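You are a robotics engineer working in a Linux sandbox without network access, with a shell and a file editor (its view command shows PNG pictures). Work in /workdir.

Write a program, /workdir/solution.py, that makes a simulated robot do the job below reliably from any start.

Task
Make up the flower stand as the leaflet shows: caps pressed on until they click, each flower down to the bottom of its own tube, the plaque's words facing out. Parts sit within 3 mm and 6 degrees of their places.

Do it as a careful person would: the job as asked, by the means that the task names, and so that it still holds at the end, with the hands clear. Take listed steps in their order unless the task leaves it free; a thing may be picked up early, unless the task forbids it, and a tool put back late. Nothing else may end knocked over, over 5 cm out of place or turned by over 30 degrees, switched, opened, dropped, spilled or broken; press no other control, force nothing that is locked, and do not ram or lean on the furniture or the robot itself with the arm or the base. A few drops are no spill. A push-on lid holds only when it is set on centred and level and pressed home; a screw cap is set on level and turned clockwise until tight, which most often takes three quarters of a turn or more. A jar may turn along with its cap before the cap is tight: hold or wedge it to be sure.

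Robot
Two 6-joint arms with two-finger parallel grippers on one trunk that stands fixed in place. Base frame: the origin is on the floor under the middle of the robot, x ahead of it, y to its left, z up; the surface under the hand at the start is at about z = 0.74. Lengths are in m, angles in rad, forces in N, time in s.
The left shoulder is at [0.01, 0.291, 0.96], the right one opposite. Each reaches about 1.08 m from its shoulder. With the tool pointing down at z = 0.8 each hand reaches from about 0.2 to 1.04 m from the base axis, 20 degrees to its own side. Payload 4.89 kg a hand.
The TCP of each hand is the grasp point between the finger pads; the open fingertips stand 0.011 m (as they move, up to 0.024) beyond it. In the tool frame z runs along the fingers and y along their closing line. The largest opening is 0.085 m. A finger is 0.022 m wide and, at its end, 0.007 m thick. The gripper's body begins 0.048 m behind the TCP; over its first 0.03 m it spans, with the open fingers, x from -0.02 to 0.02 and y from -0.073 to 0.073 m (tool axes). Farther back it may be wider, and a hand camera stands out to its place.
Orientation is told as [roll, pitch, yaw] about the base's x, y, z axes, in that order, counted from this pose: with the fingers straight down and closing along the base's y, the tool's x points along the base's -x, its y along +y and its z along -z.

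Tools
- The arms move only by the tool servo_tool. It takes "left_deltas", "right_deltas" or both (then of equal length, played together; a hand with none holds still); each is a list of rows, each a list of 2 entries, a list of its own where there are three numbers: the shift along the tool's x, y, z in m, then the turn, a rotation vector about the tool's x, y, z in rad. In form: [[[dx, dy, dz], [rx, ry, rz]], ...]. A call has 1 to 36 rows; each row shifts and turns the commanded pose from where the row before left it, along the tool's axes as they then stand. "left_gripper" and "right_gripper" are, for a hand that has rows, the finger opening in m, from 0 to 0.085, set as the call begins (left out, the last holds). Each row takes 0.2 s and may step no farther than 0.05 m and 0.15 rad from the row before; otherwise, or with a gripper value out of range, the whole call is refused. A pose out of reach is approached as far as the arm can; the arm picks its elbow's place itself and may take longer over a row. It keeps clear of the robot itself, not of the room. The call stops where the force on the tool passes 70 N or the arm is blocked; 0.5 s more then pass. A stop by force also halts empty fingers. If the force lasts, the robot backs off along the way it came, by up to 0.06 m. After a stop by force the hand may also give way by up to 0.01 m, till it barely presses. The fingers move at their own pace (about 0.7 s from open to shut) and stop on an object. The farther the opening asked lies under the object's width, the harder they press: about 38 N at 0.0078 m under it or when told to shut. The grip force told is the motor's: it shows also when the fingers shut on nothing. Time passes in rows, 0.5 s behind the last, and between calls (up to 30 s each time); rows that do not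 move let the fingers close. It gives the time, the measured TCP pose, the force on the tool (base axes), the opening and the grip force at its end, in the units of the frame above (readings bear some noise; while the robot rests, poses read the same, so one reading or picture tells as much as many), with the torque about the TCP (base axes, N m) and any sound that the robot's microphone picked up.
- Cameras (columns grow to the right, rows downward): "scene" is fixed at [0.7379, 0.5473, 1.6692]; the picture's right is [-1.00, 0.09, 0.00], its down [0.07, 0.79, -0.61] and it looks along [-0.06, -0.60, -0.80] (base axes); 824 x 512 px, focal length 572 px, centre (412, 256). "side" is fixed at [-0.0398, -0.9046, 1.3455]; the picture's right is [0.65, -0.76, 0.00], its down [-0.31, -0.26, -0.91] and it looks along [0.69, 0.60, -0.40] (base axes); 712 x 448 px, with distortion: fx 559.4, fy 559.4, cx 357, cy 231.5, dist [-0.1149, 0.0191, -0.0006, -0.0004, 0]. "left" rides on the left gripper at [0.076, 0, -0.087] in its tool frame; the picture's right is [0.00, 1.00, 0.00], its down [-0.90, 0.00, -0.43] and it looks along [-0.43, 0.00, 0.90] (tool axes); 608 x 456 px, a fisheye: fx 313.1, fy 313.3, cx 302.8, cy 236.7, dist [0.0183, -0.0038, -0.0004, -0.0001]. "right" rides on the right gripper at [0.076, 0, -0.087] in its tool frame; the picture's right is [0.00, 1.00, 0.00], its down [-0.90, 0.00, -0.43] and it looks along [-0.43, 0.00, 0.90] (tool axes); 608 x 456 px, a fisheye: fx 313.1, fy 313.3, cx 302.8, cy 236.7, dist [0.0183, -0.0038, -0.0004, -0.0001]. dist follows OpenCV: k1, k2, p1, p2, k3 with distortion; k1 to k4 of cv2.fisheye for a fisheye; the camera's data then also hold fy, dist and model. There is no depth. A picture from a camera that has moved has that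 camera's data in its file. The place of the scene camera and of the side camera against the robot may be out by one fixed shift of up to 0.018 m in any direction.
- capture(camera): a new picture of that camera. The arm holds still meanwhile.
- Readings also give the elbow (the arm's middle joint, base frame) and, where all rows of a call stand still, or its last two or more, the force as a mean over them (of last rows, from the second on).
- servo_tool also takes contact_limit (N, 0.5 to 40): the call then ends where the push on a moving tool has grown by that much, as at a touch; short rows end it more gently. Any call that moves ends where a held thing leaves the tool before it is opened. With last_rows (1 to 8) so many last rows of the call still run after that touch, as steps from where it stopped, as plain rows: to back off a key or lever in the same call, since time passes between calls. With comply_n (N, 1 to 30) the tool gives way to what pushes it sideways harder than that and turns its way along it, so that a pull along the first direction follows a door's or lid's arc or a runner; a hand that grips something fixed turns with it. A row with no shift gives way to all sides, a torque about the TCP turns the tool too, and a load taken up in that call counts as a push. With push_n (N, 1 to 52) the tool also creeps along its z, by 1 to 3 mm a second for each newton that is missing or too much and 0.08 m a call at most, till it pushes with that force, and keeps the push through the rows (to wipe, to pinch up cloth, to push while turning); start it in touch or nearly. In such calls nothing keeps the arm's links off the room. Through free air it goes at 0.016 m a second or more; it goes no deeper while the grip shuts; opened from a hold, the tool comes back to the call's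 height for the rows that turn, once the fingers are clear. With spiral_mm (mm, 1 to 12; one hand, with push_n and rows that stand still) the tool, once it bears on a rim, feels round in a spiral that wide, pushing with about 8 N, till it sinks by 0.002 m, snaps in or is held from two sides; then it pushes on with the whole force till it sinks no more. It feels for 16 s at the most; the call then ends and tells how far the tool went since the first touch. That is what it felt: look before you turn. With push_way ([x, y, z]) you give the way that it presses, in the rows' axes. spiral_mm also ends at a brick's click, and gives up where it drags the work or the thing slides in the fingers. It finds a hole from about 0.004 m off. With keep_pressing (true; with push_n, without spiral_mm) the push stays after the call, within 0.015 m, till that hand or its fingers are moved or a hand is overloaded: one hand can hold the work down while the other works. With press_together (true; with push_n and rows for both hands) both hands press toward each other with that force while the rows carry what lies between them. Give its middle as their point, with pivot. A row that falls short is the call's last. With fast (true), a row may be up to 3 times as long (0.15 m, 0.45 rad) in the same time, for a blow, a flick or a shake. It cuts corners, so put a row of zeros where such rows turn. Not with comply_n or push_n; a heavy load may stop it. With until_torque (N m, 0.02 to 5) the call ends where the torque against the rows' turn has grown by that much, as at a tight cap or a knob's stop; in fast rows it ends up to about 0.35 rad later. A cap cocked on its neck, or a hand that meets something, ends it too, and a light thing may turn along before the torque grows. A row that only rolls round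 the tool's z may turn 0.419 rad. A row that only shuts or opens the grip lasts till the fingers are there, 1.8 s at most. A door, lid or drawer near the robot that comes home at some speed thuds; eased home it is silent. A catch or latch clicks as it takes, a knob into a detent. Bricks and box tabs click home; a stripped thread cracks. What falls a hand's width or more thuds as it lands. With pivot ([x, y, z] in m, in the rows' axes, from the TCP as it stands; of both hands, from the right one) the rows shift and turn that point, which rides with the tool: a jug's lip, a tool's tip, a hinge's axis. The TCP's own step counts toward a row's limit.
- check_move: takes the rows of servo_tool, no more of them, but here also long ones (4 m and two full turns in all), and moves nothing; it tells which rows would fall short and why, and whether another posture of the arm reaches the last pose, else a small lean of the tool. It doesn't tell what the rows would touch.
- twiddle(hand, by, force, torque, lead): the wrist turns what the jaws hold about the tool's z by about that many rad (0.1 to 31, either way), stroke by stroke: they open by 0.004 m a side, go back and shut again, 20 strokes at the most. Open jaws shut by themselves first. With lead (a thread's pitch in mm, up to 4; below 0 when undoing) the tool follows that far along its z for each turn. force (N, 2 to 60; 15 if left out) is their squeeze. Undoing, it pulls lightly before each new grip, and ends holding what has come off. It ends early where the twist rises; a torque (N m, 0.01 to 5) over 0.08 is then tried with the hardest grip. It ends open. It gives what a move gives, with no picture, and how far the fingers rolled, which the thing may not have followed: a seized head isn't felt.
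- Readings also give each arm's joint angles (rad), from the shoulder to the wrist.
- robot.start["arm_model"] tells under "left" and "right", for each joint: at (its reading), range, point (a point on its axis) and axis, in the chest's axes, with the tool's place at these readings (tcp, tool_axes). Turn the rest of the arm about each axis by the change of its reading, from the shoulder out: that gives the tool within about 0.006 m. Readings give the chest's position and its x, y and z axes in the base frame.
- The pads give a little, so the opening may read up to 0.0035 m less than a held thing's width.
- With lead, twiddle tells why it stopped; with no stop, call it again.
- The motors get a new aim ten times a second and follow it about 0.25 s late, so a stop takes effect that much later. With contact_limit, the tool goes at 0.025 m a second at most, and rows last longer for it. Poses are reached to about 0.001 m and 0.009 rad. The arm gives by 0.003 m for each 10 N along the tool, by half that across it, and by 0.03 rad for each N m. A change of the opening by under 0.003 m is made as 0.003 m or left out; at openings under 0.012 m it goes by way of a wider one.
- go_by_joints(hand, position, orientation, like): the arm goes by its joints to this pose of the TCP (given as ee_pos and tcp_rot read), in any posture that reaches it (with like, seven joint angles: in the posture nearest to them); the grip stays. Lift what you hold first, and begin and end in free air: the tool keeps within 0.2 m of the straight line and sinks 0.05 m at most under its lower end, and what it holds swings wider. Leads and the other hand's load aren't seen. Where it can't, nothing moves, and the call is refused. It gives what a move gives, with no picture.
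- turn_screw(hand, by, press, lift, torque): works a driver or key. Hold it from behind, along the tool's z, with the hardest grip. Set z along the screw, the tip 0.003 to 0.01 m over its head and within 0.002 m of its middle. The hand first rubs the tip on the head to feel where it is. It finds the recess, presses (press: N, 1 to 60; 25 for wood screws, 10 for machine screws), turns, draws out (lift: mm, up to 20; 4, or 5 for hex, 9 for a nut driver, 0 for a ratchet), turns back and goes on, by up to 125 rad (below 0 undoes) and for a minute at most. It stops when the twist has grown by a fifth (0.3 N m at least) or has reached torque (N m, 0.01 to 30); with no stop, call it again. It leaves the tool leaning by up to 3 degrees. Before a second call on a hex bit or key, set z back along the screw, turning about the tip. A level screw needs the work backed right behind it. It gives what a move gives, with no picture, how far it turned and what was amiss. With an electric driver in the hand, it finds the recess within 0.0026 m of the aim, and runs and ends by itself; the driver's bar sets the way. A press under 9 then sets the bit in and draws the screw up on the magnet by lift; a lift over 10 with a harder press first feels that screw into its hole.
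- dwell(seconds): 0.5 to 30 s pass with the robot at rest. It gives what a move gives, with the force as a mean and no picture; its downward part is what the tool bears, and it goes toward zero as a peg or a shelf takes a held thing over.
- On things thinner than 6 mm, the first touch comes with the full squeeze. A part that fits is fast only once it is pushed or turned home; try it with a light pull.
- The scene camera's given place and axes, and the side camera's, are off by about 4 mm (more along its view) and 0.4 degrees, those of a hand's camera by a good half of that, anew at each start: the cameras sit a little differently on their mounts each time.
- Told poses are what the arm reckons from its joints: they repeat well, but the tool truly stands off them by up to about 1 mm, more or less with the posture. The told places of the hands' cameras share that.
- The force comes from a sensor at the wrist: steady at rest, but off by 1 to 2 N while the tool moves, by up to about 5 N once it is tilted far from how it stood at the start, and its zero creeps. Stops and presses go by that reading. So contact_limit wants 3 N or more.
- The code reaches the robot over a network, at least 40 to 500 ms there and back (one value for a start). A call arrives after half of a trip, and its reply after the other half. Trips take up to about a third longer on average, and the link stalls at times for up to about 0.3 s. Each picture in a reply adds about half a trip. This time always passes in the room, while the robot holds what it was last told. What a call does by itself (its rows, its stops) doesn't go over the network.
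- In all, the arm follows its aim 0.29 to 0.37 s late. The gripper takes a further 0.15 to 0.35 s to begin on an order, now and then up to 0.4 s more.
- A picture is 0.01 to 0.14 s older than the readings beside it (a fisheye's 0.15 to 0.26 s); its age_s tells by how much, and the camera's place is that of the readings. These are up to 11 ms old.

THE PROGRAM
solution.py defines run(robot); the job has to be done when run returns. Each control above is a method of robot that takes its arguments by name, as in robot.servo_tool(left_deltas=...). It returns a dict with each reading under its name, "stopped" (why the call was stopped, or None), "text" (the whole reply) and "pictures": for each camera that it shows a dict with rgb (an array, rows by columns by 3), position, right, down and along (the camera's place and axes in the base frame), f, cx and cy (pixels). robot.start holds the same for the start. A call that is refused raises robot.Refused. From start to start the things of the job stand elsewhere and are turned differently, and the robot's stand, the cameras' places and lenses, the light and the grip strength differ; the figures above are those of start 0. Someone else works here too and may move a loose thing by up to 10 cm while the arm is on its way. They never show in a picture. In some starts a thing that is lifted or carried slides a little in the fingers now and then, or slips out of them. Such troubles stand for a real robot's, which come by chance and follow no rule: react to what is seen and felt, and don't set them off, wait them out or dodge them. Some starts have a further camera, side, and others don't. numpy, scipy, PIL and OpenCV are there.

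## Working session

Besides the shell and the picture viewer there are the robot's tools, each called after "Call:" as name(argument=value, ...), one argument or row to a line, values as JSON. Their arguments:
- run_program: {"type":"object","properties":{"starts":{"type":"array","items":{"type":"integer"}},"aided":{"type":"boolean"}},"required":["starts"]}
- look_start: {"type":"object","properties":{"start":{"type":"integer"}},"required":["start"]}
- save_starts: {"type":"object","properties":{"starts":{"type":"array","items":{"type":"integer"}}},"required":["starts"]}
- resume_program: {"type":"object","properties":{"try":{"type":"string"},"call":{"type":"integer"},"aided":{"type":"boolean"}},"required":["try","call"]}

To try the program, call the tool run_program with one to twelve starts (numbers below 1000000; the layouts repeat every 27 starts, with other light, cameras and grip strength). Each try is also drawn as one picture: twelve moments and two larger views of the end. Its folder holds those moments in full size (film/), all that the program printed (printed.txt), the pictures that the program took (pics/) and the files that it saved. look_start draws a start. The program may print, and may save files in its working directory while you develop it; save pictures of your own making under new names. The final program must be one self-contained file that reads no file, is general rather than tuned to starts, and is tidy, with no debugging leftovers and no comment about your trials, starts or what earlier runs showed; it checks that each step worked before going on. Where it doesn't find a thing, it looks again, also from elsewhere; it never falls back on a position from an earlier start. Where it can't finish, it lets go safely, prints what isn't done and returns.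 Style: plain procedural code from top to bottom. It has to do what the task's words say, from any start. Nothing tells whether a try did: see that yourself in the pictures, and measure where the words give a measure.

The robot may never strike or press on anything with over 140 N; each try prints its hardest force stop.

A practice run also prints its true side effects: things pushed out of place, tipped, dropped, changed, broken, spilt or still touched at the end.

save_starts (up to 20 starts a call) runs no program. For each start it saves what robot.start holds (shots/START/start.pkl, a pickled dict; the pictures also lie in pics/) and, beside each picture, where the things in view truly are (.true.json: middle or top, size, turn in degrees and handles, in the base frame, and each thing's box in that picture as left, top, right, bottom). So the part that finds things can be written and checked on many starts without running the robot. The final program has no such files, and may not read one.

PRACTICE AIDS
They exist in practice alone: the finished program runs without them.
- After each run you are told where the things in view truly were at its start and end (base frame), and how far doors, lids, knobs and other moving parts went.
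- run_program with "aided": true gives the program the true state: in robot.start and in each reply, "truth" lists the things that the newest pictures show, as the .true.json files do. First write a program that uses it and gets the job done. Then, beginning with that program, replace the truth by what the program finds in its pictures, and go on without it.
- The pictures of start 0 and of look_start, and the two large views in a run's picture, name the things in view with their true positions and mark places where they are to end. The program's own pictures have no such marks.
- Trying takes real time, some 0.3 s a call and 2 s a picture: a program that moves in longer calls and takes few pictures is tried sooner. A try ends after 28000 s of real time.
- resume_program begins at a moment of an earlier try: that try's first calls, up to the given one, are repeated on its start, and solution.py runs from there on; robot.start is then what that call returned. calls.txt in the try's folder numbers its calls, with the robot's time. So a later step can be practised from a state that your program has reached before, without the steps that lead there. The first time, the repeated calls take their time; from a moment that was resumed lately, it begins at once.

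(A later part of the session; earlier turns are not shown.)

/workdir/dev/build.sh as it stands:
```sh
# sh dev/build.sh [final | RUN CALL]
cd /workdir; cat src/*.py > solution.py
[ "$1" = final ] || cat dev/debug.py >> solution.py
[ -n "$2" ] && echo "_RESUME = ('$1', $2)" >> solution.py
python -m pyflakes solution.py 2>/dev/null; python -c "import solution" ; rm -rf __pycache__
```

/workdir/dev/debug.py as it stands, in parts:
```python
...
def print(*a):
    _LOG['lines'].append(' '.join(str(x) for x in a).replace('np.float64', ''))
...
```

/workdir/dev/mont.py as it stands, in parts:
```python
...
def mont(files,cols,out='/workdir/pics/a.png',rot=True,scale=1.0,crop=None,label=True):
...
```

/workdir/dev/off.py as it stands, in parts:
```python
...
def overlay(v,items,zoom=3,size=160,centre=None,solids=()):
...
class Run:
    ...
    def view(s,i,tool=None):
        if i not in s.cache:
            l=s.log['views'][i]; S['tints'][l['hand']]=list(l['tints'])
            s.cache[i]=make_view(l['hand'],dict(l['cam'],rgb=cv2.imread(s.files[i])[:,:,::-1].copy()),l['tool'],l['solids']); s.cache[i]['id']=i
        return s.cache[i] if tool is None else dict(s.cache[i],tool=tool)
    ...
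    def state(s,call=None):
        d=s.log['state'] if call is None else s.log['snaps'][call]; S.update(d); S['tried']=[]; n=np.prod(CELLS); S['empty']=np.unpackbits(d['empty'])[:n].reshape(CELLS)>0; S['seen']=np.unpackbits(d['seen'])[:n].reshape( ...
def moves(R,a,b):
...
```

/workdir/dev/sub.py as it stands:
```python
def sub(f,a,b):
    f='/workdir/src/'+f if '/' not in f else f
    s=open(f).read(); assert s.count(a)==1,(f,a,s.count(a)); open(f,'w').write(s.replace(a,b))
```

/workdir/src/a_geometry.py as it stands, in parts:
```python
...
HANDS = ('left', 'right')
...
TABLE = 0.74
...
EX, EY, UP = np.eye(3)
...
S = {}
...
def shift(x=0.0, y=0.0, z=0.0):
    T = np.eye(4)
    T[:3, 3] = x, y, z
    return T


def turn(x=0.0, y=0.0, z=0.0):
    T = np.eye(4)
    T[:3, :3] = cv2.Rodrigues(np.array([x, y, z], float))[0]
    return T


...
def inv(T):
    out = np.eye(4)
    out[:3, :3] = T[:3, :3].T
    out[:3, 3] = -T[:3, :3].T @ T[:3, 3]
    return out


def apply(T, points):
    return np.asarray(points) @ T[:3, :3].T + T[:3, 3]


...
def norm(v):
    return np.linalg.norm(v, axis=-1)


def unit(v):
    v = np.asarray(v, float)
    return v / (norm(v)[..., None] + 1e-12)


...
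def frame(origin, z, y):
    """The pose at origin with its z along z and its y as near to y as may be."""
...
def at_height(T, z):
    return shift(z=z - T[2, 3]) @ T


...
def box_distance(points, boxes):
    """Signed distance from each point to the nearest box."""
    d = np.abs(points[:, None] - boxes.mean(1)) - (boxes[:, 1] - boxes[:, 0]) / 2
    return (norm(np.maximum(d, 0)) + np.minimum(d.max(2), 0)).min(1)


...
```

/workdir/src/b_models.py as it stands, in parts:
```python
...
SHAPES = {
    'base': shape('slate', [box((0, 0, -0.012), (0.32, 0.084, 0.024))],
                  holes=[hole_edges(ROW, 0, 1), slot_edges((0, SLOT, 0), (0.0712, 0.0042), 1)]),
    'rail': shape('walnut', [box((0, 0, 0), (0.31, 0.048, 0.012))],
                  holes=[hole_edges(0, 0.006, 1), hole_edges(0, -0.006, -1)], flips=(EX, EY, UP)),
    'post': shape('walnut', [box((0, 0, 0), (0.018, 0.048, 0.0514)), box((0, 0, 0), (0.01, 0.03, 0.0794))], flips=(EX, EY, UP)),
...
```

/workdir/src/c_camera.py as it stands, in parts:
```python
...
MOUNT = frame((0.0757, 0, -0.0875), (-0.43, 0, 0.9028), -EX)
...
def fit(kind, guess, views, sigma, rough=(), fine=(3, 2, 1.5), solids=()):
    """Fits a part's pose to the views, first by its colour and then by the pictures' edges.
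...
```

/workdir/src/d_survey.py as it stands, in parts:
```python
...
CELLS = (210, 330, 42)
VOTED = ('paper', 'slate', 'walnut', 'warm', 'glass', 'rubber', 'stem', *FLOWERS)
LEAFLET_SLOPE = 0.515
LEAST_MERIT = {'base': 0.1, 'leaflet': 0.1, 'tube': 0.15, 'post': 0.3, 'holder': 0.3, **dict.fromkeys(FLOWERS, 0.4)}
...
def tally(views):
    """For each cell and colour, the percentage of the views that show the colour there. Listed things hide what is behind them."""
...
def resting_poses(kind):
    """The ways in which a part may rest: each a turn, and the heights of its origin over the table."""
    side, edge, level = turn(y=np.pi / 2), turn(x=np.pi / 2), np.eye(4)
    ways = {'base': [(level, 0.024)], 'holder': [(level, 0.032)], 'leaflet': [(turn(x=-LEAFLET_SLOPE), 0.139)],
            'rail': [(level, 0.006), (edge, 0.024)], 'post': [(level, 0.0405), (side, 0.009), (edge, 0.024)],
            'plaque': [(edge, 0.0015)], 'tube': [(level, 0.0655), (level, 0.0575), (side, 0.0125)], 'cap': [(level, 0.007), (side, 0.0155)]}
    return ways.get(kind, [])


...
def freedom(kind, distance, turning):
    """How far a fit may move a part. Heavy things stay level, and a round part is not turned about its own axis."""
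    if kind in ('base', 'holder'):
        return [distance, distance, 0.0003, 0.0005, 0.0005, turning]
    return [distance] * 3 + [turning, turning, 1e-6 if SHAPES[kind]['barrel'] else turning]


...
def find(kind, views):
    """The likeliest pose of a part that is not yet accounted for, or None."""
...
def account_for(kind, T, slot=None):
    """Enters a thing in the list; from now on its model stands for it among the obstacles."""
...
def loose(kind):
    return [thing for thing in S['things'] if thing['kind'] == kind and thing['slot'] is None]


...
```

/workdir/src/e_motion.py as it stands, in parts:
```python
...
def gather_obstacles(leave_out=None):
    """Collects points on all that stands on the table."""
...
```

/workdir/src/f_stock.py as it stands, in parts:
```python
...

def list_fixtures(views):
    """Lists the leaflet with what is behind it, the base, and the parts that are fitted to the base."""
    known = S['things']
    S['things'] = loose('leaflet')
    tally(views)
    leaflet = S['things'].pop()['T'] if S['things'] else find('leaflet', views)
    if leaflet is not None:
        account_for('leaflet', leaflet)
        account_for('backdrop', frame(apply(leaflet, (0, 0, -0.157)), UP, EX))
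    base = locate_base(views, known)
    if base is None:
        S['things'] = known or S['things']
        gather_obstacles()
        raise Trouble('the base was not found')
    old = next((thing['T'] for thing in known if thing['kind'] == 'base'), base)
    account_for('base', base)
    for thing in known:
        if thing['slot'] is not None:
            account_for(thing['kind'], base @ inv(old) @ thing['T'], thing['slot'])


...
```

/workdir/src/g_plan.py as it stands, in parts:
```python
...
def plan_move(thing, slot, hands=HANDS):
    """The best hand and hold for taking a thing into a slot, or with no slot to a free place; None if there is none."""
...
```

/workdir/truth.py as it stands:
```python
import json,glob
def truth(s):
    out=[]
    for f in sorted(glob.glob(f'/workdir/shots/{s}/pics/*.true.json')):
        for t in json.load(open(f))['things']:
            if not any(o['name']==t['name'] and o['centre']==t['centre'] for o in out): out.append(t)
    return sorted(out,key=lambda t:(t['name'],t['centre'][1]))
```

```bash
cd /workdir; python - <<'E'
exec(open('/workdir/dev/sub.py').read())
sub('f_stock.py','''def list_fixtures(views):
    """Lists the leaflet with what is behind it, the base, and the parts that are fitted to the base."""
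    known = S['things']
    S['things'] = loose('leaflet')
    tally(views)
    leaflet = S['things'].pop()['T'] if S['things'] else find('leaflet', views)
    if leaflet is not None:
        account_for('leaflet', leaflet)
        account_for('backdrop', frame(apply(leaflet, (0, 0, -0.157)), UP, EX))
''','''def list_leaflet(T, views):
    """Lists the leaflet, which stands on its level foot near the pose T, and what is behind it."""
    (rest, height), = resting_poses('leaflet')
    for _ in range(3):
        T = fit('leaflet', T, views, freedom('leaflet', 0.004, 0.01), (), (8, 4, 2))[0]
        foot = apply(T, (0, 0, -0.157))
        T = at_height(frame(foot, UP, np.cross(UP, T[:3, 0])) @ rest @ shift(z=0.157), TABLE + height)
    account_for('leaflet', T)
    account_for('backdrop', frame(foot, UP, EX))


def list_fixtures(views):
    """Lists the leaflet, the base, and the parts that are fitted to the base."""
    known = S['things']
    S['things'] = loose('leaflet')
    tally(views)
    leaflet = S['things'].pop()['T'] if S['things'] else find('leaflet', views)
    if leaflet is not None:
        list_leaflet(leaflet, views)
''')
sub('d_survey.py','LEAFLET_SLOPE = 0.515','LEAFLET_SLOPE = 0.522')
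sub('d_survey.py',"(turn(x=-LEAFLET_SLOPE), 0.139)","(turn(x=-LEAFLET_SLOPE), 0.142)")
E
cat > /tmp/lf.py <<'E'
exec(open('/workdir/dev/off.py').read())
for run in ['036_start0','036_start13','036_start25','036_start17']:
    R=Run(run); R.state()
    L=loose('leaflet')[0]['T']
    V=[R.view(i) for i in range(18)]
    S['mount']=R.log['state']['mount']; S['votes']={c: np.zeros(CELLS, np.uint8) for c in VOTED}
    for k in range(2):
        S['things']=[]; t=time.time(); list_leaflet(L,V); L=loose('leaflet')[0]['T']
        T,s=fit('leaflet',L,V,[0.005]*3+[0.05]*3,(),(2,1.5),())
        print(run,(apply(L,(0,0,-0.157))*1e3).round(1),(apply(T,(0,0,-0.157))*1e3).round(1),round(s,2),(L[:3,0]*1000).round(),round(time.time()-t,1))
    if run=='036_start0':
        mont([overlay(v,[('leaflet',L)],1,None) for v in V[4:10]],3) 
E
python /tmp/lf.py; cat dev/mont.py
```

```text
036_start0 [ 927.2 -148.1  745.9] [ 927.2 -148.1  746.8] 0.8 [  -28. -1000.     0.] 0.6
036_start0 [ 927.2 -148.1  745.9] [ 927.2 -148.1  746.8] 0.8 [  -28. -1000.     0.] 0.5
036_start13 [881.2  19.2 745.9] [881.2  19.1 745.6] 0.89 [   -5. -1000.     0.] 0.5
036_start13 [881.2  19.2 745.9] [881.2  19.1 745.6] 0.89 [   -5. -1000.     0.] 0.8
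036_start25 [910.7  19.7 745.9] [910.7  19.6 744.9] 0.88 [    0. -1000.     0.] 0.6
036_start25 [910.7  19.7 745.9] [910.7  19.6 744.9] 0.88 [    1. -1000.     0.] 0.6
036_start17 [874.9 -68.2 745.9] [874.9 -68.2 745.4] 0.9 [ -32. -999.    0.] 0.6
036_start17 [874.9 -68.2 745.9] [874.9 -68.2 745.4] 0.9 [ -32. -999.    0.] 0.6
import cv2,glob,numpy as np,sys
def mont(files,cols,out='/workdir/pics/a.png',rot=True,scale=1.0,crop=None,label=True):
    ims=[]
    for x in files:
        im=cv2.imread(x) if isinstance(x,str) else x
        if crop: im=im[crop[1]:crop[3],crop[0]:crop[2]]
        if rot: im=cv2.rotate(im,cv2.ROTATE_180)
        if scale!=1: im=cv2.resize(im,None,fx=scale,fy=scale,interpolation=cv2.INTER_CUBIC if scale>1 else cv2.INTER_AREA)
        im=np.ascontiguousarray(im)
        if label and isinstance(x,str): cv2.putText(im,x.split('/')[-1][:-4],(5,18),0,0.6,(0,0,255),2)
        ims.append(im)
    H=max(i.shape[0] for i in ims);W=max(i.shape[1] for i in ims)
    ims=[cv2.copyMakeBorder(i,0,H-i.shape[0],0,W-i.shape[1],0) for i in ims]
    while len(ims)%cols: ims.append(np.zeros_like(ims[0]))
    cv2.imwrite(out,np.vstack([np.hstack(ims[i:i+cols]) for i in range(0,len(ims),cols)]))
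```

```bash
cd /workdir; cat > /tmp/g.py <<'E'
exec(open('/workdir/dev/off.py').read())
R=Run('036_start0'); R.state()
g=loose('gerbera')[0]['T']; print(g*1000)
c=apply(g,(0,0,0.08))
ims=[]
best=[]
for i,l in enumerate(R.log['views']):
    eye=(l['tool']@MOUNT)[:3,3]; d=norm(eye-c)
    if unit(c-eye)@(l['tool']@MOUNT)[:3,2]>0.75: best.append((d,i))
best.sort(); print(best[:8])
for d,i in best[:6]:
    v=R.view(i); ims.append(overlay(v,[('gerbera',g)],2,260,c))
mont(ims,3)
E
python /tmp/g.py; grep -v "  base \[" runs/036_start0/log.txt | sed 's/  */ /g' | cut -c1-110 | tail -30
```

```text
[[ -11.47 -997.99  -62.29  917.86]
 [ 180.67  -63.33  981.5  -242.15]
 [-983.48   -0.    181.03  741.96]
 [   0.      0.      0.   1000.  ]]
[(np.float64(0.23761356670466638), 31), (np.float64(0.2508741556818568), 32), (np.float64(0.2645386553767487), 54), (np.float64(0.27760101948316024), 52), (np.float64(0.27783835972609466), 30), (np.float64(0.2841473335084891), 56), (np.float64(0.31010753547562975), 114), (np.float64(0.31737611910366237), 14)]
236 look daisy 0.96 [0.3 1.8]
237 plan right 1.39 [ 0.64 -0.583 0.779] 29 0.029
238 grip 5.3 0.1
239 TROUBLE the daisy is not in the fingers
240 missing []
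241 FILL 14 daisy call 761 t 1566
242 look daisy 0.96 [0.8 3. ]
243 plan right 1.39 [ 0.64 -0.584 0.779] 29 0.029
244 grip 4.7 5.5
245 put 60 0
247 mate 0.85 [0.3, -0.1]
248 measure 0.76 [-0.8 0.2 1.8] [ 0.2 2.3 -0. ]
250 mate 0.9 [0.1, 0.1]
251 measure 0.71 [ 0.5 0.1 -0.7] [ 1.1 -1.1 0. ]
252 lower True 2.9 [1.6, 0.1, 1.1] 4.3
253 bloom 1 0.58 -4.0
255 bloom 1 0.6 -1.0
256 FILL 15 carnation call 794 t 1642
257 look carnation 0.92 [1.1 0.6]
258 plan left 1.38 [0.529 0.279 0.772] 24 0.029
259 grip 4.7 5.7
260 put 60 0
262 mate 0.93 [0.4, 0.1]
263 measure 0.73 [-0.6 -0.6 1.2] [-2.4 6.7 0. ]
265 mate 0.94 [0.5, 0.4]
266 measure 0.71 [0.1 0.2 0.4] [-0.1 -4.2 -0. ]
267 lower True 2.8 [-0.7, -0.5, 1.2] 4.3
268 bloom 1 0.71 -3.0
270 bloom 1 0.87 -1.0
271 Not done: gerbera
```

View /workdir/pics/a.png

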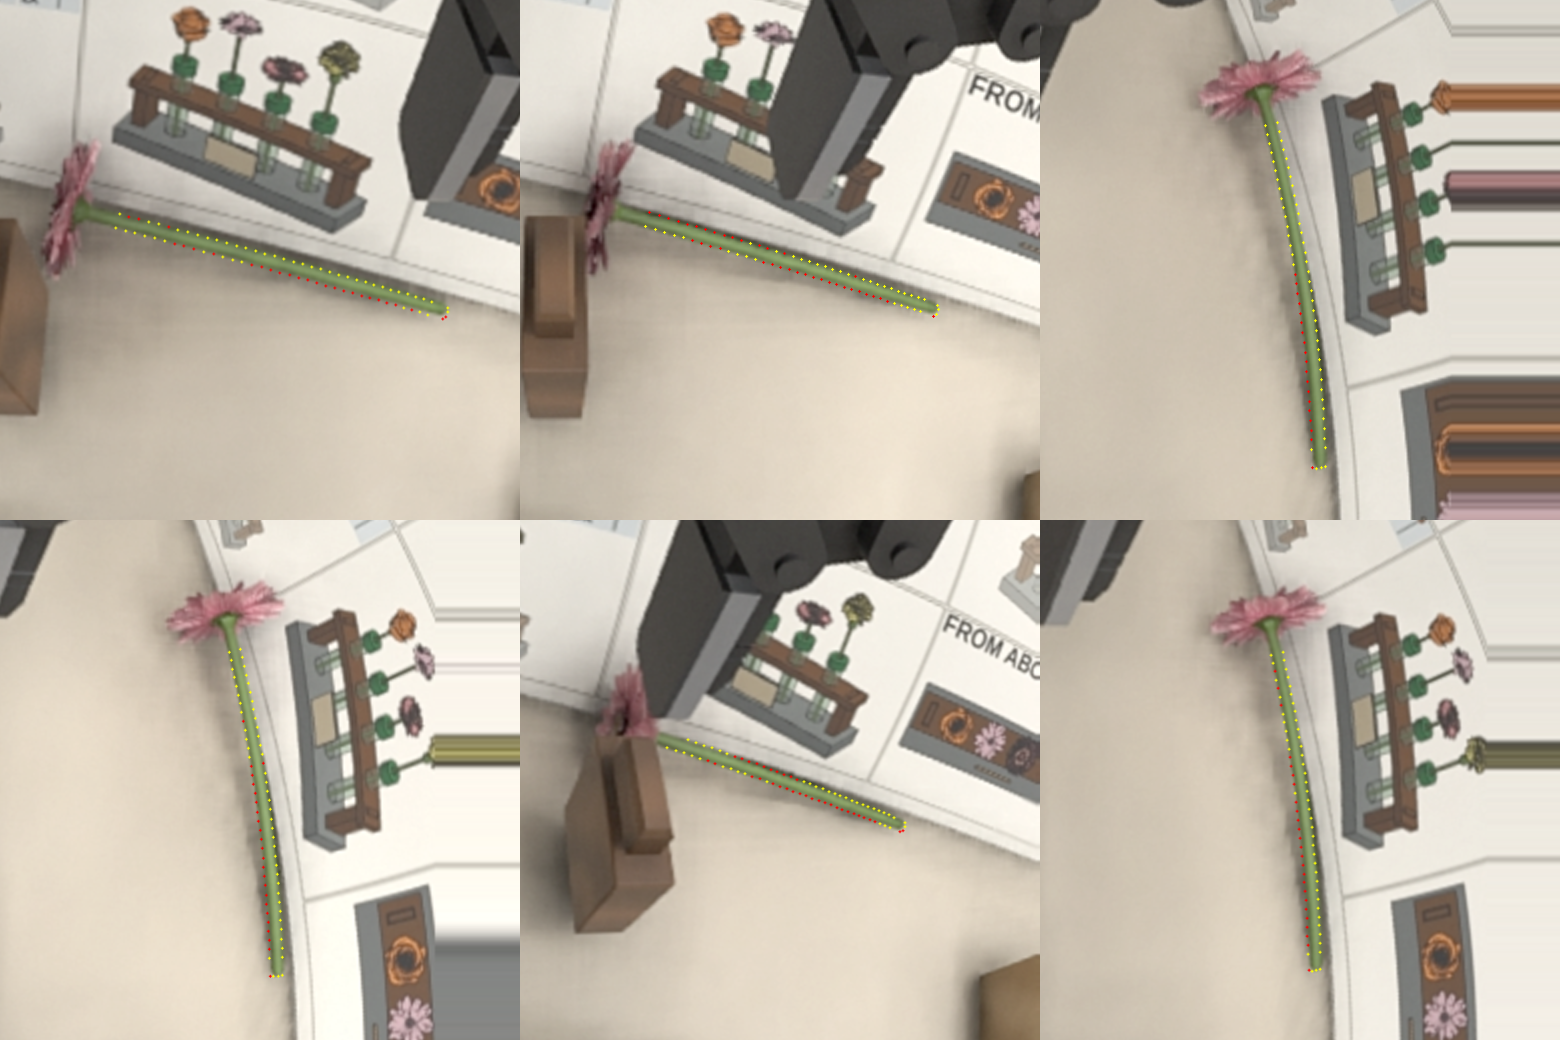

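```bash
cd /workdir; cat > /tmp/g.py <<'E'
exec(open('/workdir/dev/off.py').read())
R=Run('036_start0')
print(list(R.log['snaps'].keys()))
for call in list(R.log['snaps'].keys())[:3]:
    R.state(call); S['votes']={c: np.zeros(CELLS, np.uint8) for c in VOTED}
    L=loose('leaflet')[0]['T']; V=[R.view(i) for i in range(18)]
    S['things']=[t for t in S['things'] if t['kind'] not in('leaflet','backdrop')]
    list_leaflet(L,V)
    g=loose('gerbera')[0]; print((g['T'][:3,3]*1e3).round(1),g['T'][:3,2])
    t=time.time(); p=plan_move(g,None); print(call,p and (round(p['cost'],2),p['hand'],p['opening'],p['way'],p['pick'][:3,3]*1e3,p['pick'][:3,2]),time.time()-t)
    # what obstacles are near the stem
    gather_obstacles(g); P=S['obstacles'].data; q=apply(inv(g['T']),P); m=(norm(q[:,:2])<0.03)&(q[:,2]>0.05)&(q[:,2]<0.13)
    lf=box_distance(apply(inv(loose('leaflet')[0]['T']),P[m]),SHAPES['leaflet']['boxes'])
    print(m.sum(),(lf>0.001).sum(),(P[m][lf>0.001]*1e3).round()[:30].tolist())
E
python /tmp/g.py
```

```text
[32, 86, 122, 155, 185, 223, 272, 309, 349, 386, 418, 450, 486, 508, 528, 548, 568, 588, 609, 611, 648, 686, 721, 761, 794]
[ 920.3 -242.4  742. ] [-0.03  0.99  0.13]
32 (np.float64(1.56), 'right', np.float64(0.019), array([0., 0., 1.]), array([ 906.22, -165.03,  768.13]), array([ 0.7 ,  0.12, -0.7 ])) 3.451782464981079
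42 0 []
[ 920.3 -242.4  742. ] [-0.03  0.99  0.13]
86 (np.float64(1.52), 'right', np.float64(0.019), array([0., 0., 1.]), array([ 905.29, -135.31,  768.13]), array([ 0.7 ,  0.12, -0.7 ])) 2.740630626678467
42 0 []
[ 920.3 -242.4  742. ] [-0.03  0.99  0.13]
122 (np.float64(1.12), 'right', np.float64(0.019), array([0., 0., 1.]), array([ 905.81, -129.41,  768.15]), array([ 0.67, -0.23, -0.7 ])) 2.2927889823913574
42 0 []
```

```bash
cd /workdir; sh dev/build.sh
```

```text
(no output)
```

Call:
run_program(
  starts=[0,13,16,26],
)

```text
start 0: the program ran to its end; ended at 1491 s after 735 calls; force stops 0; side effects: none; picture: runs/037_start0/film.png
truly, at the start (base frame, m): slate stand base middle [0.731, -0.155, 0.752], turned -90.0 degrees; stand post middle [0.855, -0.09, 0.78], turned -75.0 degrees; stand post middle [0.663, 0.185, 0.78], turned -109.0 degrees; top rail middle [0.537, -0.114, 0.746], turned -86.0 degrees; water tube middle [0.843, 0.27, 0.805], turned -90.0 degrees; short rose middle [0.853, -0.656, 0.752], turned -93.0 degrees; water tube middle [0.843, 0.21, 0.805], turned -90.0 degrees; short daisy middle [0.651, -0.535, 0.764], turned -14.0 degrees; water tube middle [0.843, 0.15, 0.805], turned -90.0 degrees; short gerbera middle [0.913, -0.165, 0.756], turned -172.0 degrees; water tube middle [0.843, 0.09, 0.805], turned -90.0 degrees; short carnation middle [0.643, -0.268, 0.754], turned 172.0 degrees; gift plaque middle [0.704, -0.414, 0.772], turned -117.0 degrees; tube cap middle [0.612, 0.115, 0.747], turned 71.0 degrees; tube cap middle [0.628, -0.109, 0.747], turned 3.0 degrees; tube cap middle [0.842, 0.014, 0.747], turned 0.0 degrees
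truly, at the end (base frame, m): slate stand base middle [0.731, -0.155, 0.752], turned -90.0 degrees; stand post middle [0.741, -0.292, 0.79], turned -90.0 degrees; stand post middle [0.739, -0.018, 0.79], turned -89.0 degrees; top rail middle [0.74, -0.155, 0.822], turned -89.0 degrees; water tube middle [0.739, -0.187, 0.806], turned -103.0 degrees; short rose middle [0.739, -0.062, 0.845], turned 109.0 degrees; water tube middle [0.74, -0.249, 0.805], turned -149.0 degrees; short daisy middle [0.738, -0.126, 0.851], turned 101.0 degrees; water tube middle [0.738, -0.063, 0.805], turned -77.0 degrees; short gerbera middle [0.738, -0.187, 0.833], turned 150.0 degrees; water tube middle [0.739, -0.125, 0.805], turned -103.0 degrees; short carnation middle [0.743, -0.248, 0.862], turned -103.0 degrees; gift plaque middle [0.701, -0.155, 0.774], turned -90.0 degrees; tube cap middle [0.739, -0.125, 0.861], turned 7.0 degrees; tube cap middle [0.738, -0.063, 0.861], turned 3.0 degrees; tube cap middle [0.74, -0.249, 0.861], turned -59.0 degrees
placed 16 cpu 207 MB 412 | TROUBLE stopped in row 8 (right hand): the held thing left the tool | TROUBLE the right hand fell short of its aim

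start 13: the program ran to its end; ended at 1174 s after 618 calls; force stops 0; side effects: none; picture: runs/037_start13/film.png
truly, at the start (base frame, m): slate stand base middle [0.643, 0.053, 0.752], turned 88.0 degrees; stand post middle [0.756, 0.133, 0.78], turned -161.0 degrees; stand post middle [0.477, 0.322, 0.78], turned -9.0 degrees; top rail middle [0.431, 0.029, 0.746], turned 61.0 degrees; water tube middle [0.782, 0.447, 0.805], turned -93.0 degrees; short rose middle [0.464, -0.266, 0.752], turned -48.0 degrees; water tube middle [0.779, 0.387, 0.805], turned -93.0 degrees; short daisy middle [0.805, -0.446, 0.754], turned -95.0 degrees; water tube middle [0.777, 0.327, 0.805], turned -93.0 degrees; short gerbera middle [0.619, -0.427, 0.755], turned 134.0 degrees; water tube middle [0.774, 0.267, 0.805], turned -93.0 degrees; short carnation middle [0.817, -0.028, 0.754], turned 176.0 degrees; gift plaque middle [0.669, -0.248, 0.772], turned -54.0 degrees; tube cap middle [0.664, 0.409, 0.747], turned -149.0 degrees; tube cap middle [0.926, 0.324, 0.747], turned -99.0 degrees; tube cap middle [0.841, 0.162, 0.747], turned -155.0 degrees
truly, at the end (base frame, m): slate stand base middle [0.643, 0.053, 0.752], turned 88.0 degrees; stand post middle [0.64, 0.19, 0.79], turned -92.0 degrees; stand post middle [0.63, -0.083, 0.79], turned -92.0 degrees; top rail middle [0.635, 0.053, 0.822], turned 88.0 degrees; water tube middle [0.631, -0.039, 0.806], turned -155.0 degrees; short rose middle [0.632, -0.039, 0.845], turned 75.0 degrees; water tube middle [0.633, 0.023, 0.805], turned -138.0 degrees; short daisy middle [0.633, 0.021, 0.851], turned 96.0 degrees; water tube middle [0.636, 0.085, 0.805], turned -139.0 degrees; short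 gerbera middle [0.637, 0.085, 0.832], turned 121.0 degrees; water tube middle [0.638, 0.146, 0.805], turned -110.0 degrees; short carnation middle [0.636, 0.145, 0.862], turned 105.0 degrees; gift plaque middle [0.673, 0.053, 0.774], turned 88.0 degrees; tube cap middle [0.636, 0.085, 0.861], turned -112.0 degrees; tube cap middle [0.638, 0.146, 0.861], turned -110.0 degrees; tube cap middle [0.633, 0.023, 0.861], turned -176.0 degrees
placed 16 cpu 126 MB 317 |

start 16: the program ran to its end; ended at 1153 s after 674 calls; force stops 0; side effects: ts daisy broken; picture: runs/037_start16/film.png
truly, at the start (base frame, m): slate stand base middle [0.508, 0.092, 0.752], turned 178.0 degrees; stand post middle [0.617, 0.199, 0.78], turned 112.0 degrees; stand post middle [0.772, 0.471, 0.78], turned 149.0 degrees; top rail middle [0.452, -0.128, 0.746], turned -96.0 degrees; water tube middle [0.719, 0.392, 0.805], turned -85.0 degrees; short rose middle [0.825, -0.341, 0.752], turned 151.0 degrees; water tube middle [0.724, 0.332, 0.805], turned -85.0 degrees; short daisy middle [0.546, -0.408, 0.754], turned -74.0 degrees; water tube middle [0.73, 0.273, 0.805], turned -85.0 degrees; short gerbera middle [0.709, -0.119, 0.755], turned 161.0 degrees; water tube middle [0.735, 0.213, 0.805], turned -85.0 degrees; short carnation middle [0.724, 0.063, 0.754], turned -10.0 degrees; gift plaque middle [0.55, -0.148, 0.772], turned -105.0 degrees; tube cap middle [0.549, 0.241, 0.747], turned -160.0 degrees; tube cap middle [0.552, 0.329, 0.747], turned 5.0 degrees; tube cap middle [0.479, 0.187, 0.747], turned 1.0 degrees
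truly, at the end (base frame, m): slate stand base middle [0.508, 0.092, 0.752], turned 178.0 degrees; stand post middle [0.371, 0.089, 0.79], turned -2.0 degrees; stand post middle [0.645, 0.08, 0.79], turned -2.0 degrees; top rail middle [0.508, 0.084, 0.822], turned -2.0 degrees; water tube middle [0.415, 0.086, 0.805], turned -135.0 degrees; short rose middle [0.6, 0.08, 0.845], turned -53.0 degrees; water tube middle [0.476, 0.086, 0.806], turned -76.0 degrees; short daisy middle [0.54, 0.082, 0.851], turned 168.0 degrees; water tube middle [0.538, 0.083, 0.806], turned -72.0 degrees; short gerbera middle [0.478, 0.086, 0.832], turned 138.0 degrees; water tube middle [0.601, 0.08, 0.805], turned -71.0 degrees; short carnation middle [0.724, 0.063, 0.754], turned -10.0 degrees; gift plaque middle [0.508, 0.122, 0.774], turned 178.0 degrees; tube cap middle [0.601, 0.08, 0.861], turned 171.0 degrees; tube cap middle [0.539, 0.083, 0.861], turned -17.0 degrees; tube cap middle [0.477, 0.086, 0.861], turned 4.0 degrees
placed 15 cpu 151 MB 367 | TROUBLE the cap is not where it was seen | TROUBLE stopped in row 10 (right hand): the held thing left the tool | TROUBLE the right hand fell short of its aim | TROUBLE the right hand fell short of its aim | TROUBLE the right hand fell short of its aim | TROUBLE the right hand fell short of its aim | TROUBLE the right hand fell short of its aim | TROUBLE the right hand fell short of its aim | TROUBLE the right hand fell short of its aim | Not done: parking, as the right hand fell short of its aim | Not done: parking, as the right hand fell short of its aim | Not done: carnation

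start 26: the program ran to its end; ended at 1914 s after 1042 calls; force stops 0; side effects: ts gerbera broken; picture: runs/037_start26/film.png
truly, at the start (base frame, m): slate stand base middle [0.616, 0.051, 0.752], turned -90.0 degrees; stand post middle [0.694, -0.014, 0.757], turned 1.0 degrees; stand post middle [0.346, 0.072, 0.78], turned 161.0 degrees; top rail middle [0.476, -0.043, 0.746], turned 79.0 degrees; water tube middle [0.742, 0.408, 0.805], turned -92.0 degrees; short rose middle [0.799, -0.01, 0.807], turned -68.0 degrees; water tube middle [0.74, 0.348, 0.805], turned -92.0 degrees; short daisy middle [0.532, -0.498, 0.754], turned 85.0 degrees; water tube middle [0.738, 0.288, 0.805], turned -92.0 degrees; short gerbera middle [0.81, -0.322, 0.755], turned 69.0 degrees; water tube middle [0.736, 0.228, 0.805], turned -92.0 degrees; short carnation middle [0.496, -0.339, 0.754], turned 83.0 degrees; gift plaque middle [0.575, -0.206, 0.772], turned -94.0 degrees; tube cap middle [0.609, 0.44, 0.747], turned 30.0 degrees; tube cap middle [0.462, 0.227, 0.747], turned -163.0 degrees; tube cap middle [0.816, 0.275, 0.747], turned 148.0 degrees
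truly, at the end (base frame, m): slate stand base middle [0.616, 0.051, 0.752], turned -90.0 degrees; stand post middle [0.625, -0.086, 0.79], turned 91.0 degrees; stand post middle [0.623, 0.188, 0.79], turned 91.0 degrees; top rail middle [0.624, 0.051, 0.822], turned 91.0 degrees; water tube middle [0.623, 0.144, 0.806], turned -153.0 degrees; short rose middle [0.622, 0.145, 0.845], turned -86.0 degrees; water tube middle [0.624, 0.081, 0.805], turned -154.0 degrees; short daisy middle [0.623, 0.08, 0.851], turned 105.0 degrees; water tube middle [0.625, -0.042, 0.805], turned -121.0 degrees; short gerbera middle [0.622, 0.019, 0.832], turned -118.0 degrees; water tube middle [0.624, 0.019, 0.805], turned -86.0 degrees; short carnation middle [0.625, -0.043, 0.862], turned 124.0 degrees; gift plaque middle [0.586, 0.051, 0.774], turned -90.0 degrees; tube cap middle [0.623, 0.144, 0.861], turned -1.0 degrees; tube cap middle [0.624, 0.081, 0.861], turned 175.0 degrees; tube cap middle [0.625, -0.042, 0.861], turned 150.0 degrees
placed 16 cpu 191 MB 376 | TROUBLE the rail is not where it was seen | TROUBLE the right hand met something | TROUBLE the right hand met something | TROUBLE the right hand met something | TROUBLE the right hand met something | TROUBLE the right hand met something | TROUBLE the right hand met something
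```

```bash
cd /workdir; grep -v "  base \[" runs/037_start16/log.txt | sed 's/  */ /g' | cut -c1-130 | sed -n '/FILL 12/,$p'
```

```text
201 FILL 12 gerbera call 494 t 851
202 look gerbera 0.91 [1.2 2.6]
203 plan right 2.95 [ 0.675 -0.119 0.775] 32 0.019 [0. 0. 1.]
204 there 74 0.85
205 grip 4.9 3.5
206 put 65 26
208 mate 0.87 [-0.4, 0.2]
209 measure 0.82 [-0.8 -0. -0.3] [-0.3 -0.4 -0. ]
211 mate 0.9 [-0.4, 0.3]
212 measure 0.85 [ 0.6 -0.3 0.9] [ 2.3 -0.3 -0. ]
213 lower False 27.6 [-1.5, -0.3, 0.2] 4.9
215 bloom 2 0.82 -2.0
216 FILL 13 rose call 530 t 913
217 look rose 0.93 [0.9 5.5]
218 plan right 2.12 [ 0.84 -0.311 0.772] 18 0.029 [0. 0. 1.]
219 there 72 0.92
220 grip 4.9 4.0
221 TROUBLE stopped in row 10 (right hand): the held thing left the tool
222 missing []
223 FILL 13 rose call 572 t 974
224 look rose 0.89 [1.6 3.3]
225 plan right 2.42 [ 0.879 -0.372 0.77 ] 34 0.029 [0. 0. 1.]
226 there 72 0.74
227 grip 4.9 3.9
228 put 65 11
230 mate 0.89 [-0.1, -0.1]
231 measure 0.93 [ 0.1 -0.1 1.3] [-3.1 5.2 -0. ]
233 mate 0.93 [-0.6, -0.1]
234 measure 0.91 [ 0.1 0.4 -0.1] [ 0. -3.3 -0. ]
235 lower False 11.6 [-1.2, -1.2, -3.3] 4.9
236 bloom 1 0.88 -3.0
238 bloom 1 0.89 -1.0
239 FILL 14 daisy call 606 t 1038
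240 short 3.3 3 [0.7, 0.3, -3.0]
241 look daisy 0.97 [1. 1.6]
242 plan left 1.8 [ 0.498 -0.418 0.773] 27 0.029 [0. 0. 1.]
243 there 62 0.78
244 grip 4.1 24.9
245 put 60 0
247 mate 0.84 [-0.3, 0.3]
248 measure 0.87 [ 0.4 0.1 -0.5] [-0.9 -4.4 0. ]
250 mate 0.8 [-0.2, 0.3]
251 measure 0.91 [0.1 0.2 1.4] [ 0.2 -2.9 -0. ]
252 lower False 2.2 [-1.7, 1.3, 2.1] 3.5
253 bloom 1 0.53 -3.0
255 bloom 2 0.67 -2.0
256 FILL 15 carnation call 644 t 1113
257 short 170.1 774 [-0.2, 0.3, -0.6]
258 short 169.2 766 [0.1, 0.4, -1.1]
259 short 168.0 766 [-0.1, 0.4, -0.9]
260 TROUBLE the right hand fell short of its aim
261 short 4.3 4 [-0.2, -0.2, -0.5]
262 short 166.6 758 [0.0, 0.0, -1.0]
263 short 165.6 745 [-0.1, -0.1, -1.0]
264 short 164.3 745 [-0.1, 0.3, -0.9]
265 TROUBLE the right hand fell short of its aim
266 short 164.3 746 [-0.3, 0.5, -0.6]
267 short 164.3 746 [-0.4, 0.5, -0.7]
268 short 164.3 746 [-0.2, 0.5, -1.2]
269 TROUBLE the right hand fell short of its aim
270 short 164.3 746 [-0.3, 0.3, -1.1]
271 short 164.3 745 [-0.3, 0.3, -0.7]
272 short 164.3 745 [-0.4, 0.2, -1.1]
273 TROUBLE the right hand fell short of its aim
274 short 164.3 745 [-0.4, 0.4, -1.2]
275 short 164.3 745 [-0.3, 0.4, -0.9]
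276 short 164.3 746 [-0.3, 0.5, -1.2]
277 TROUBLE the right hand fell short of its aim
278 short 164.3 746 [-0.5, 0.6, -0.9]
279 short 164.3 746 [-0.3, 0.4, -0.9]
280 short 164.3 746 [-0.4, 0.5, -0.8]
281 TROUBLE the right hand fell short of its aim
282 short 164.3 745 [-0.5, 0.4, -0.9]
283 short 164.3 745 [-0.3, 0.6, -0.8]
284 short 164.3 746 [-0.3, 0.2, -0.9]
285 TROUBLE the right hand fell short of its aim
286 short 164.3 746 [-0.4, 0.4, -0.9]
287 short 164.3 746 [-0.3, 0.4, -0.7]
288 short 164.3 746 [-0.4, 0.4, -0.8]
289 Not done: parking, as the right hand fell short of its aim
290 short 164.3 745 [-0.3, 0.4, -1.0]
291 short 164.3 745 [-0.1, 0.4, -0.7]
292 short 164.3 745 [-0.5, 0.4, -0.9]
293 Not done: parking, as the right hand fell short of its aim
294 Not done: carnation
```

```bash
cd /workdir; grep -v "  base \[" runs/037_start26/log.txt | sed 's/  */ /g' | cut -c1-130 | grep -v "mate\|measure\|seated\|lower\|press" | head -150
```

```text
0 missing []
1 missing []
2 FILL 0 post call 32 t 69
3 look post 0.89 [ 0.7 13. ]
4 plan right 0.02 [0.346 0.072 0.808] 1 0.042 [0. 0. 1.]
5 there 84 0.9
6 grip 17.9 33.4
7 put 0 0
15 FILL 1 post call 61 t 143
16 look post 0.81 [ 1. 22.2]
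17 plan right 1.0 [ 0.679 -0.014 0.77 ] 25 0.072 [0. 0. 1.]
18 there 52 0.84
19 grip 48.1 33.6
20 put 45 0
21 short 3.3 6 [-0.9, 0.0, 0.1]
29 FILL 2 plaque call 95 t 201
30 look plaque 0.75 [ 1.2 11.1]
31 plan left 0.04 [ 0.574 -0.206 0.801] 1 0.027 [0. 0. 1.]
32 there 60 0.78
33 grip 2.9 28.8
34 put 0 0
42 FILL 3 rail call 130 t 284
43 look rail 0.96 [0.4 2.3]
44 plan right 0.04 [ 0.476 -0.044 0.763] 0 0.072 [0. 0. 1.]
45 look rail 0.09 [ 2.2 15.4]
46 TROUBLE the rail is not where it was seen
47 missing []
48 FILL 3 rail call 171 t 337
49 short 3.2 8 [0.5, -0.4, -0.9]
50 look rail 0.98 [0.4 5.7]
51 plan right 0.04 [ 0.422 -0.114 0.763] 0 0.072 [0. 0. 1.]
52 there 164 0.98
53 grip 48.1 33.3
54 put 0 0
62 FILL 4 tube call 203 t 392
63 look tube 0.71 [0.6 5.3]
64 plan left 0.02 [0.741 0.408 0.864] 1 0.049 [0. 0. 1.]
65 there 76 0.83
66 grip 24.7 34.0
67 put 0 0
75 spiral it sank and bears again, or is held from
79 FILL 5 tube call 242 t 461
80 look tube 0.74 [0.7 3. ]
81 plan left 0.02 [0.739 0.348 0.864] 1 0.049 [0. 0. 1.]
82 there 76 0.86
83 grip 24.7 33.6
84 put 0 0
94 FILL 6 tube call 273 t 515
95 look tube 0.78 [ 1.3 14.4]
96 plan left 0.02 [0.735 0.228 0.864] 1 0.049 [0. 0. 1.]
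97 there 76 0.79
98 grip 25.2 33.4
99 put 0 0
109 FILL 7 tube call 306 t 571
110 short 3.8 5 [0.2, 0.9, -0.4]
111 look tube 0.71 [ 1.8 21.5]
112 plan left 0.01 [0.737 0.288 0.864] 1 0.049 [0. 0. 1.]
113 there 76 0.85
114 grip 25.5 33.7
115 put 0 0
127 FILL 8 cap call 344 t 642
128 look cap 0.94 [0.3 9. ]
129 plan left 0.04 [0.608 0.44 0.768] 0 0.055 [0. 0. 1.]
130 there 71 0.87
131 grip 18.5 34.0
132 put 0 0
142 FILL 9 cap call 378 t 705
143 look cap 0.94 [ 0.9 20.5]
144 plan right 0.04 [0.462 0.226 0.767] 0 0.055 [0. 0. 1.]
145 there 71 0.87
146 grip 17.7 33.9
147 put 0 0
157 FILL 10 cap call 412 t 762
158 look cap 0.94 [ 0.4 19.4]
159 plan right 0.04 [0.375 0.152 0.767] 0 0.055 [0. 0. 1.]
160 there 71 0.87
161 grip 17.7 33.7
162 put 0 0
172 FILL 11 cap call 445 t 816
173 look cap 0.86 [0.8 8. ]
174 plan left 0.1 [0.815 0.274 0.768] 1 0.055 [0. 0. 1.]
175 there 72 0.82
176 grip 17.7 34.1
177 put 0 0
187 FILL 12 gerbera call 478 t 872
188 look gerbera 0.94 [0.4 6.2]
189 plan right 2.47 [ 0.807 -0.293 0.774] 24 0.029 [0. 0. 1.]
190 there 74 0.86
191 grip 3.6 29.5
192 put 60 30
199 TROUBLE the right hand met something
200 put down [0.415 0.194 0.776] 19
201 short 4.9 7 [0.3, 0.7, -0.4]
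202 missing []
203 FILL 12 gerbera call 534 t 975
204 look gerbera 0.96 [ 5.2 24. ]
205 plan right 2.32 [0.398 0.198 0.772] 22 0.029 [0. 0. 1.]
206 there 74 0.94
207 grip 4.7 4.8
208 put 60 29
217 bloom 1 0.81 -2.0
218 FILL 13 rose call 567 t 1038
219 look rose 0.91 [1.9 3.4]
220 plan left 0.65 [0.782 0.006 0.811] 26 0.029 [0. 0. 1.]
221 there 40 0.89
222 grip 4.7 4.2
223 put down [ 0.408 -0.168 0.773] 23
224 look rose 0.96 [ 2.1 15.6]
225 plan left 1.97 [ 0.391 -0.151 0.774] 23 0.029 [0. 0. 1.]
226 there 60 0.88
227 grip 5.2 0.0
228 look rose 0.96 [0.6 3.2]
229 plan left 2.21 [ 0.385 -0.156 0.771] 36 0.029 [0. 0. 1.]
230 there 62 0.9
231 grip 4.7 4.5
232 put 60 14
240 bloom 1 0.68 -2.0
242 bloom 2 0.7 -1.0
243 FILL 14 daisy call 646 t 1180
244 look daisy 0.96 [1.6 0.7]
245 plan right 1.61 [ 0.58 -0.503 0.774] 23 0.029 [0. 0. 1.]
246 there 92 0.95
247 grip 5.2 0.0
248 look daisy 0.97 [0.8 1.7]
249 plan right 1.76 [ 0.581 -0.506 0.774] 27 0.029 [0. 0. 1.]
250 there 66 0.82
251 grip 4.7 3.9
252 put 60 0
259 TROUBLE the right hand met something
260 put down [0.378 0.157 0.779] 21
261 missing []
262 FILL 14 daisy call 722 t 1328
263 look daisy 0.97 [1.2 2.9]
264 plan right 1.66 [0.376 0.164 0.774] 23 0.029 [0. 0. 1.]
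265 there 66 0.78
266 grip 4.7 4.9
267 put 60 0
276 bloom 2 0.54 -3.0
277 FILL 15 carnation call 758 t 1398
278 look carnation 0.95 [2.1 4.3]
279 plan right 1.4 [ 0.539 -0.348 0.775] 19 0.029 [0. 0. 1.]
280 there 80 0.93
281 grip 4.7 4.7
282 put 65 0
289 TROUBLE the right hand met something
290 put down [0.445 0.225 0.778] 17
291 missing []
292 FILL 15 carnation call 815 t 1504
293 short 3.2 8 [0.1, -0.9, -1.0]
294 look carnation 0.97 [1.2 2.3]
```

```bash
cd /workdir; cat > /tmp/m.py <<'E'
exec(open('/workdir/dev/off.py').read())
def grips(run):
    R=Run(run); L=R.log['lines']; out=[]
    for i,l in enumerate(L):
        if l.strip().startswith('grip') and float(l.split()[1])<7 and float(l.split()[1])>3.2:
            seq=[]
            for m in R.log['moves']:
                if i-1<=m['line']<=i:
                    for h in HANDS:
                        if m['rows'][h] and (h+'_gripper' in m['opts'] or (m['line']==i and m['rows'][h]==2)):
                            seq.append('%s>%.1f/%.1fN@%.1f'%(('%.1f'%(m['opts'][h+'_gripper']*1e3) if h+'_gripper' in m['opts'] else '-'),m['r'][h+'_gripper_width']*1e3,m['r'][h+'_gripper_force'],m['r']['time']%100))
            print(run,i,' '.join(seq))
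for r in sys.argv[1:]: grips(r)
E
python /tmp/m.py 037_start0 037_start13 037_start16 037_start26
```

```text
037_start0 9 0.0>0.0/29.6N@16.8 29.0>28.8/0.0N@18.1 12.0>12.1/0.0N@25.7 8.0>8.1/0.1N@27.3 4.7>4.7/6.8N@28.9 ->4.3/6.0N@30.1
037_start0 18 0.0>0.0/30.7N@7.0 29.0>28.8/0.0N@8.5 12.0>12.1/0.1N@21.1 8.0>8.1/0.0N@22.7 4.7>4.7/5.6N@24.4 ->4.7/4.7N@25.5
037_start0 205 0.0>0.0/23.0N@79.6 29.0>28.8/0.0N@81.1 12.0>12.1/0.0N@87.8 8.0>8.1/0.0N@89.4 4.7>4.7/4.0N@91.0 ->4.7/4.1N@92.2
037_start0 223 0.0>0.0/30.8N@51.3 29.0>28.8/0.0N@52.9 12.0>12.1/0.1N@63.8 8.0>8.1/0.1N@65.4 4.7>4.7/6.4N@67.0 ->4.7/5.9N@68.2
037_start0 239 0.0>0.0/30.0N@26.0 29.0>28.8/0.0N@27.5 12.0>12.1/0.1N@35.5 8.0>8.1/0.0N@37.1 4.7>4.7/5.2N@38.8 ->4.7/4.4N@40.0
037_start0 254 0.0>0.0/29.9N@2.0 29.0>28.8/0.1N@3.5 12.0>12.1/0.0N@11.3 8.0>8.1/0.1N@13.0 4.7>4.7/5.8N@14.9 ->4.7/5.7N@16.0
037_start13 190 0.0>0.0/30.1N@33.8 29.0>28.8/0.0N@35.3 12.0>12.0/0.0N@43.3 8.0>8.0/0.0N@44.8 4.7>4.7/5.9N@46.5 ->4.7/5.8N@47.7
037_start13 206 0.0>0.0/30.1N@6.4 29.0>28.8/0.1N@7.9 12.0>12.0/0.0N@14.3 8.0>8.0/0.1N@15.9 4.7>4.7/6.3N@17.4 ->4.7/6.4N@18.6
037_start13 223 0.0>0.0/30.3N@76.1 29.0>28.8/0.0N@77.6 12.0>12.0/0.1N@84.3 8.0>8.0/0.2N@85.9 4.7>4.7/4.0N@87.5 ->4.7/4.0N@88.6
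037_start13 228 0.0>0.0/29.9N@17.0 29.0>28.8/0.0N@18.5 12.0>12.0/0.1N@26.3 8.0>8.0/0.0N@27.8 4.7>4.7/5.9N@29.5 ->4.7/5.9N@30.7
037_start13 244 0.0>0.0/31.0N@7.2 29.0>28.8/0.0N@8.7 12.0>12.0/0.0N@16.5 8.0>8.0/0.0N@18.0 4.7>4.7/4.3N@20.0 ->4.7/4.5N@21.2
037_start16 205 0.0>0.0/22.6N@69.2 19.0>18.8/0.1N@70.5 12.0>11.9/0.1N@78.5 8.0>8.1/0.0N@80.0 4.7>4.9/4.4N@81.5 ->4.9/3.5N@82.6
037_start16 220 0.0>0.0/21.5N@33.5 29.0>28.7/0.1N@35.0 12.0>11.9/0.0N@41.3 8.0>8.1/0.1N@42.8 4.7>4.9/4.1N@44.4 ->4.9/4.0N@45.4
037_start16 227 0.0>0.0/23.1N@94.3 29.0>28.7/0.0N@95.8 12.0>11.9/0.1N@3.2 8.0>8.1/0.1N@4.7 4.7>5.2/4.2N@6.4 ->4.9/3.9N@7.4
037_start16 244 0.0>0.0/21.8N@62.1 29.0>28.7/0.1N@63.6 12.0>11.9/0.1N@69.7 8.0>8.1/0.0N@71.2 4.7>4.3/25.8N@72.7 ->4.1/24.9N@73.8
037_start26 191 0.0>0.0/27.3N@90.4 29.0>28.9/0.0N@91.9 12.0>12.0/0.1N@98.3 8.0>8.1/0.1N@99.9 4.7>3.9/29.6N@1.5 ->3.6/29.5N@2.6
037_start26 207 0.0>0.0/27.4N@94.6 29.0>28.9/0.1N@96.2 12.0>12.0/0.0N@2.7 8.0>8.1/0.0N@4.3 4.7>4.7/5.2N@6.0 ->4.7/4.8N@7.2
037_start26 222 0.0>0.0/27.4N@63.0 29.0>28.9/0.0N@64.6 12.0>12.0/0.1N@72.7 8.0>8.1/0.0N@74.3 4.7>4.7/5.7N@75.9 ->4.7/4.2N@77.1
037_start26 227 0.0>0.0/27.1N@5.2 29.0>28.9/0.0N@6.8 12.0>12.0/0.0N@14.5 8.0>8.1/0.0N@16.2 4.7>5.2/0.0N@17.8 ->5.2/0.0N@18.9
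037_start26 231 0.0>0.0/26.6N@31.1 29.0>28.9/0.0N@32.7 12.0>12.0/0.0N@39.9 8.0>8.1/0.0N@41.5 4.7>4.7/5.1N@43.1 ->4.7/4.5N@44.3
037_start26 247 0.0>0.0/27.8N@5.8 29.0>28.9/0.1N@7.1 12.0>12.0/0.0N@13.5 8.0>8.1/0.1N@15.1 4.7>5.2/0.0N@16.7 ->5.2/0.0N@17.9
037_start26 251 0.0>0.0/27.4N@30.7 29.0>28.9/0.0N@32.0 12.0>12.0/0.0N@43.0 8.0>8.1/0.0N@44.6 4.7>4.7/4.1N@46.2 ->4.7/3.9N@47.4
037_start26 266 0.0>0.0/26.0N@46.4 29.0>28.9/0.0N@48.0 12.0>12.0/0.0N@55.7 8.0>8.1/0.1N@57.3 4.7>4.7/4.9N@59.0 ->4.7/4.9N@60.2
037_start26 281 0.0>0.0/27.5N@24.0 29.0>28.9/0.1N@25.5 12.0>12.0/0.1N@33.4 8.0>8.1/0.0N@35.0 4.7>4.7/4.8N@36.7 ->4.7/4.7N@37.9
037_start26 297 0.0>0.0/24.3N@22.7 29.0>28.9/0.0N@24.0 12.0>12.0/0.1N@30.4 8.0>8.1/0.1N@32.0 4.7>4.7/4.5N@33.7 ->4.7/3.7N@34.9
037_start26 312 0.0>0.0/25.9N@19.1 29.0>28.9/0.0N@20.5 12.0>12.0/0.1N@28.4 8.0>8.1/0.2N@30.0 4.7>5.2/0.1N@31.7 ->5.2/0.1N@32.8
037_start26 316 0.0>0.0/26.8N@45.7 29.0>28.9/0.0N@47.2 12.0>12.0/0.1N@55.2 8.0>8.1/0.2N@56.8 4.7>4.7/4.9N@58.8 ->4.7/4.2N@60.0
037_start26 332 0.0>0.0/24.4N@47.0 29.0>28.9/0.1N@48.5 12.0>12.0/0.2N@56.5 8.0>8.1/0.0N@58.1 4.7>4.7/4.7N@59.7 ->4.7/4.5N@61.0
037_start26 347 0.0>0.0/26.6N@43.6 29.0>28.9/0.0N@45.2 12.0>12.0/0.0N@52.9 8.0>8.1/0.0N@54.5 4.7>4.7/4.2N@56.2 ->4.7/3.8N@57.3
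```

```bash
cd /workdir; cat > /tmp/m2.py <<'E'
exec(open('/workdir/dev/off.py').read())
R=Run(sys.argv[1]); moves(R,int(sys.argv[2]),int(sys.argv[3]))
E
python /tmp/m2.py 037_start26 197 199 | cut -c1-200; python /tmp/m2.py 037_start16 253 257 | cut -c1-250
```

```text
506 L199 r 2 [608.   18.2 979.2] miss [-1.3  0.2 -1.7] [ 4. -1. -5.] F [2.6, 7.9, 4.6] w3.1  
641 L254 l 1 [538.1  67.5 901.6] miss [ 0.5 -0.7  2.8] [ 1.  5. -0.] F [-2.0, 1.4, 2.1] w16.8 {'left_gripper': 0.017} 
642 L254 l 5 [536.2  28.7 923.7] miss [-0.  -0.4  2.6] [-1.  5. -0.] F [-1.0, 2.2, 1.5] w16.8  
645 L257 r 36 [ 297.4 -401.1 1056.8] miss [-42.6 158.9 -43.2] [ 145. -188. -737.] F [-0.2, 0.3, -0.6] w85.0  
```

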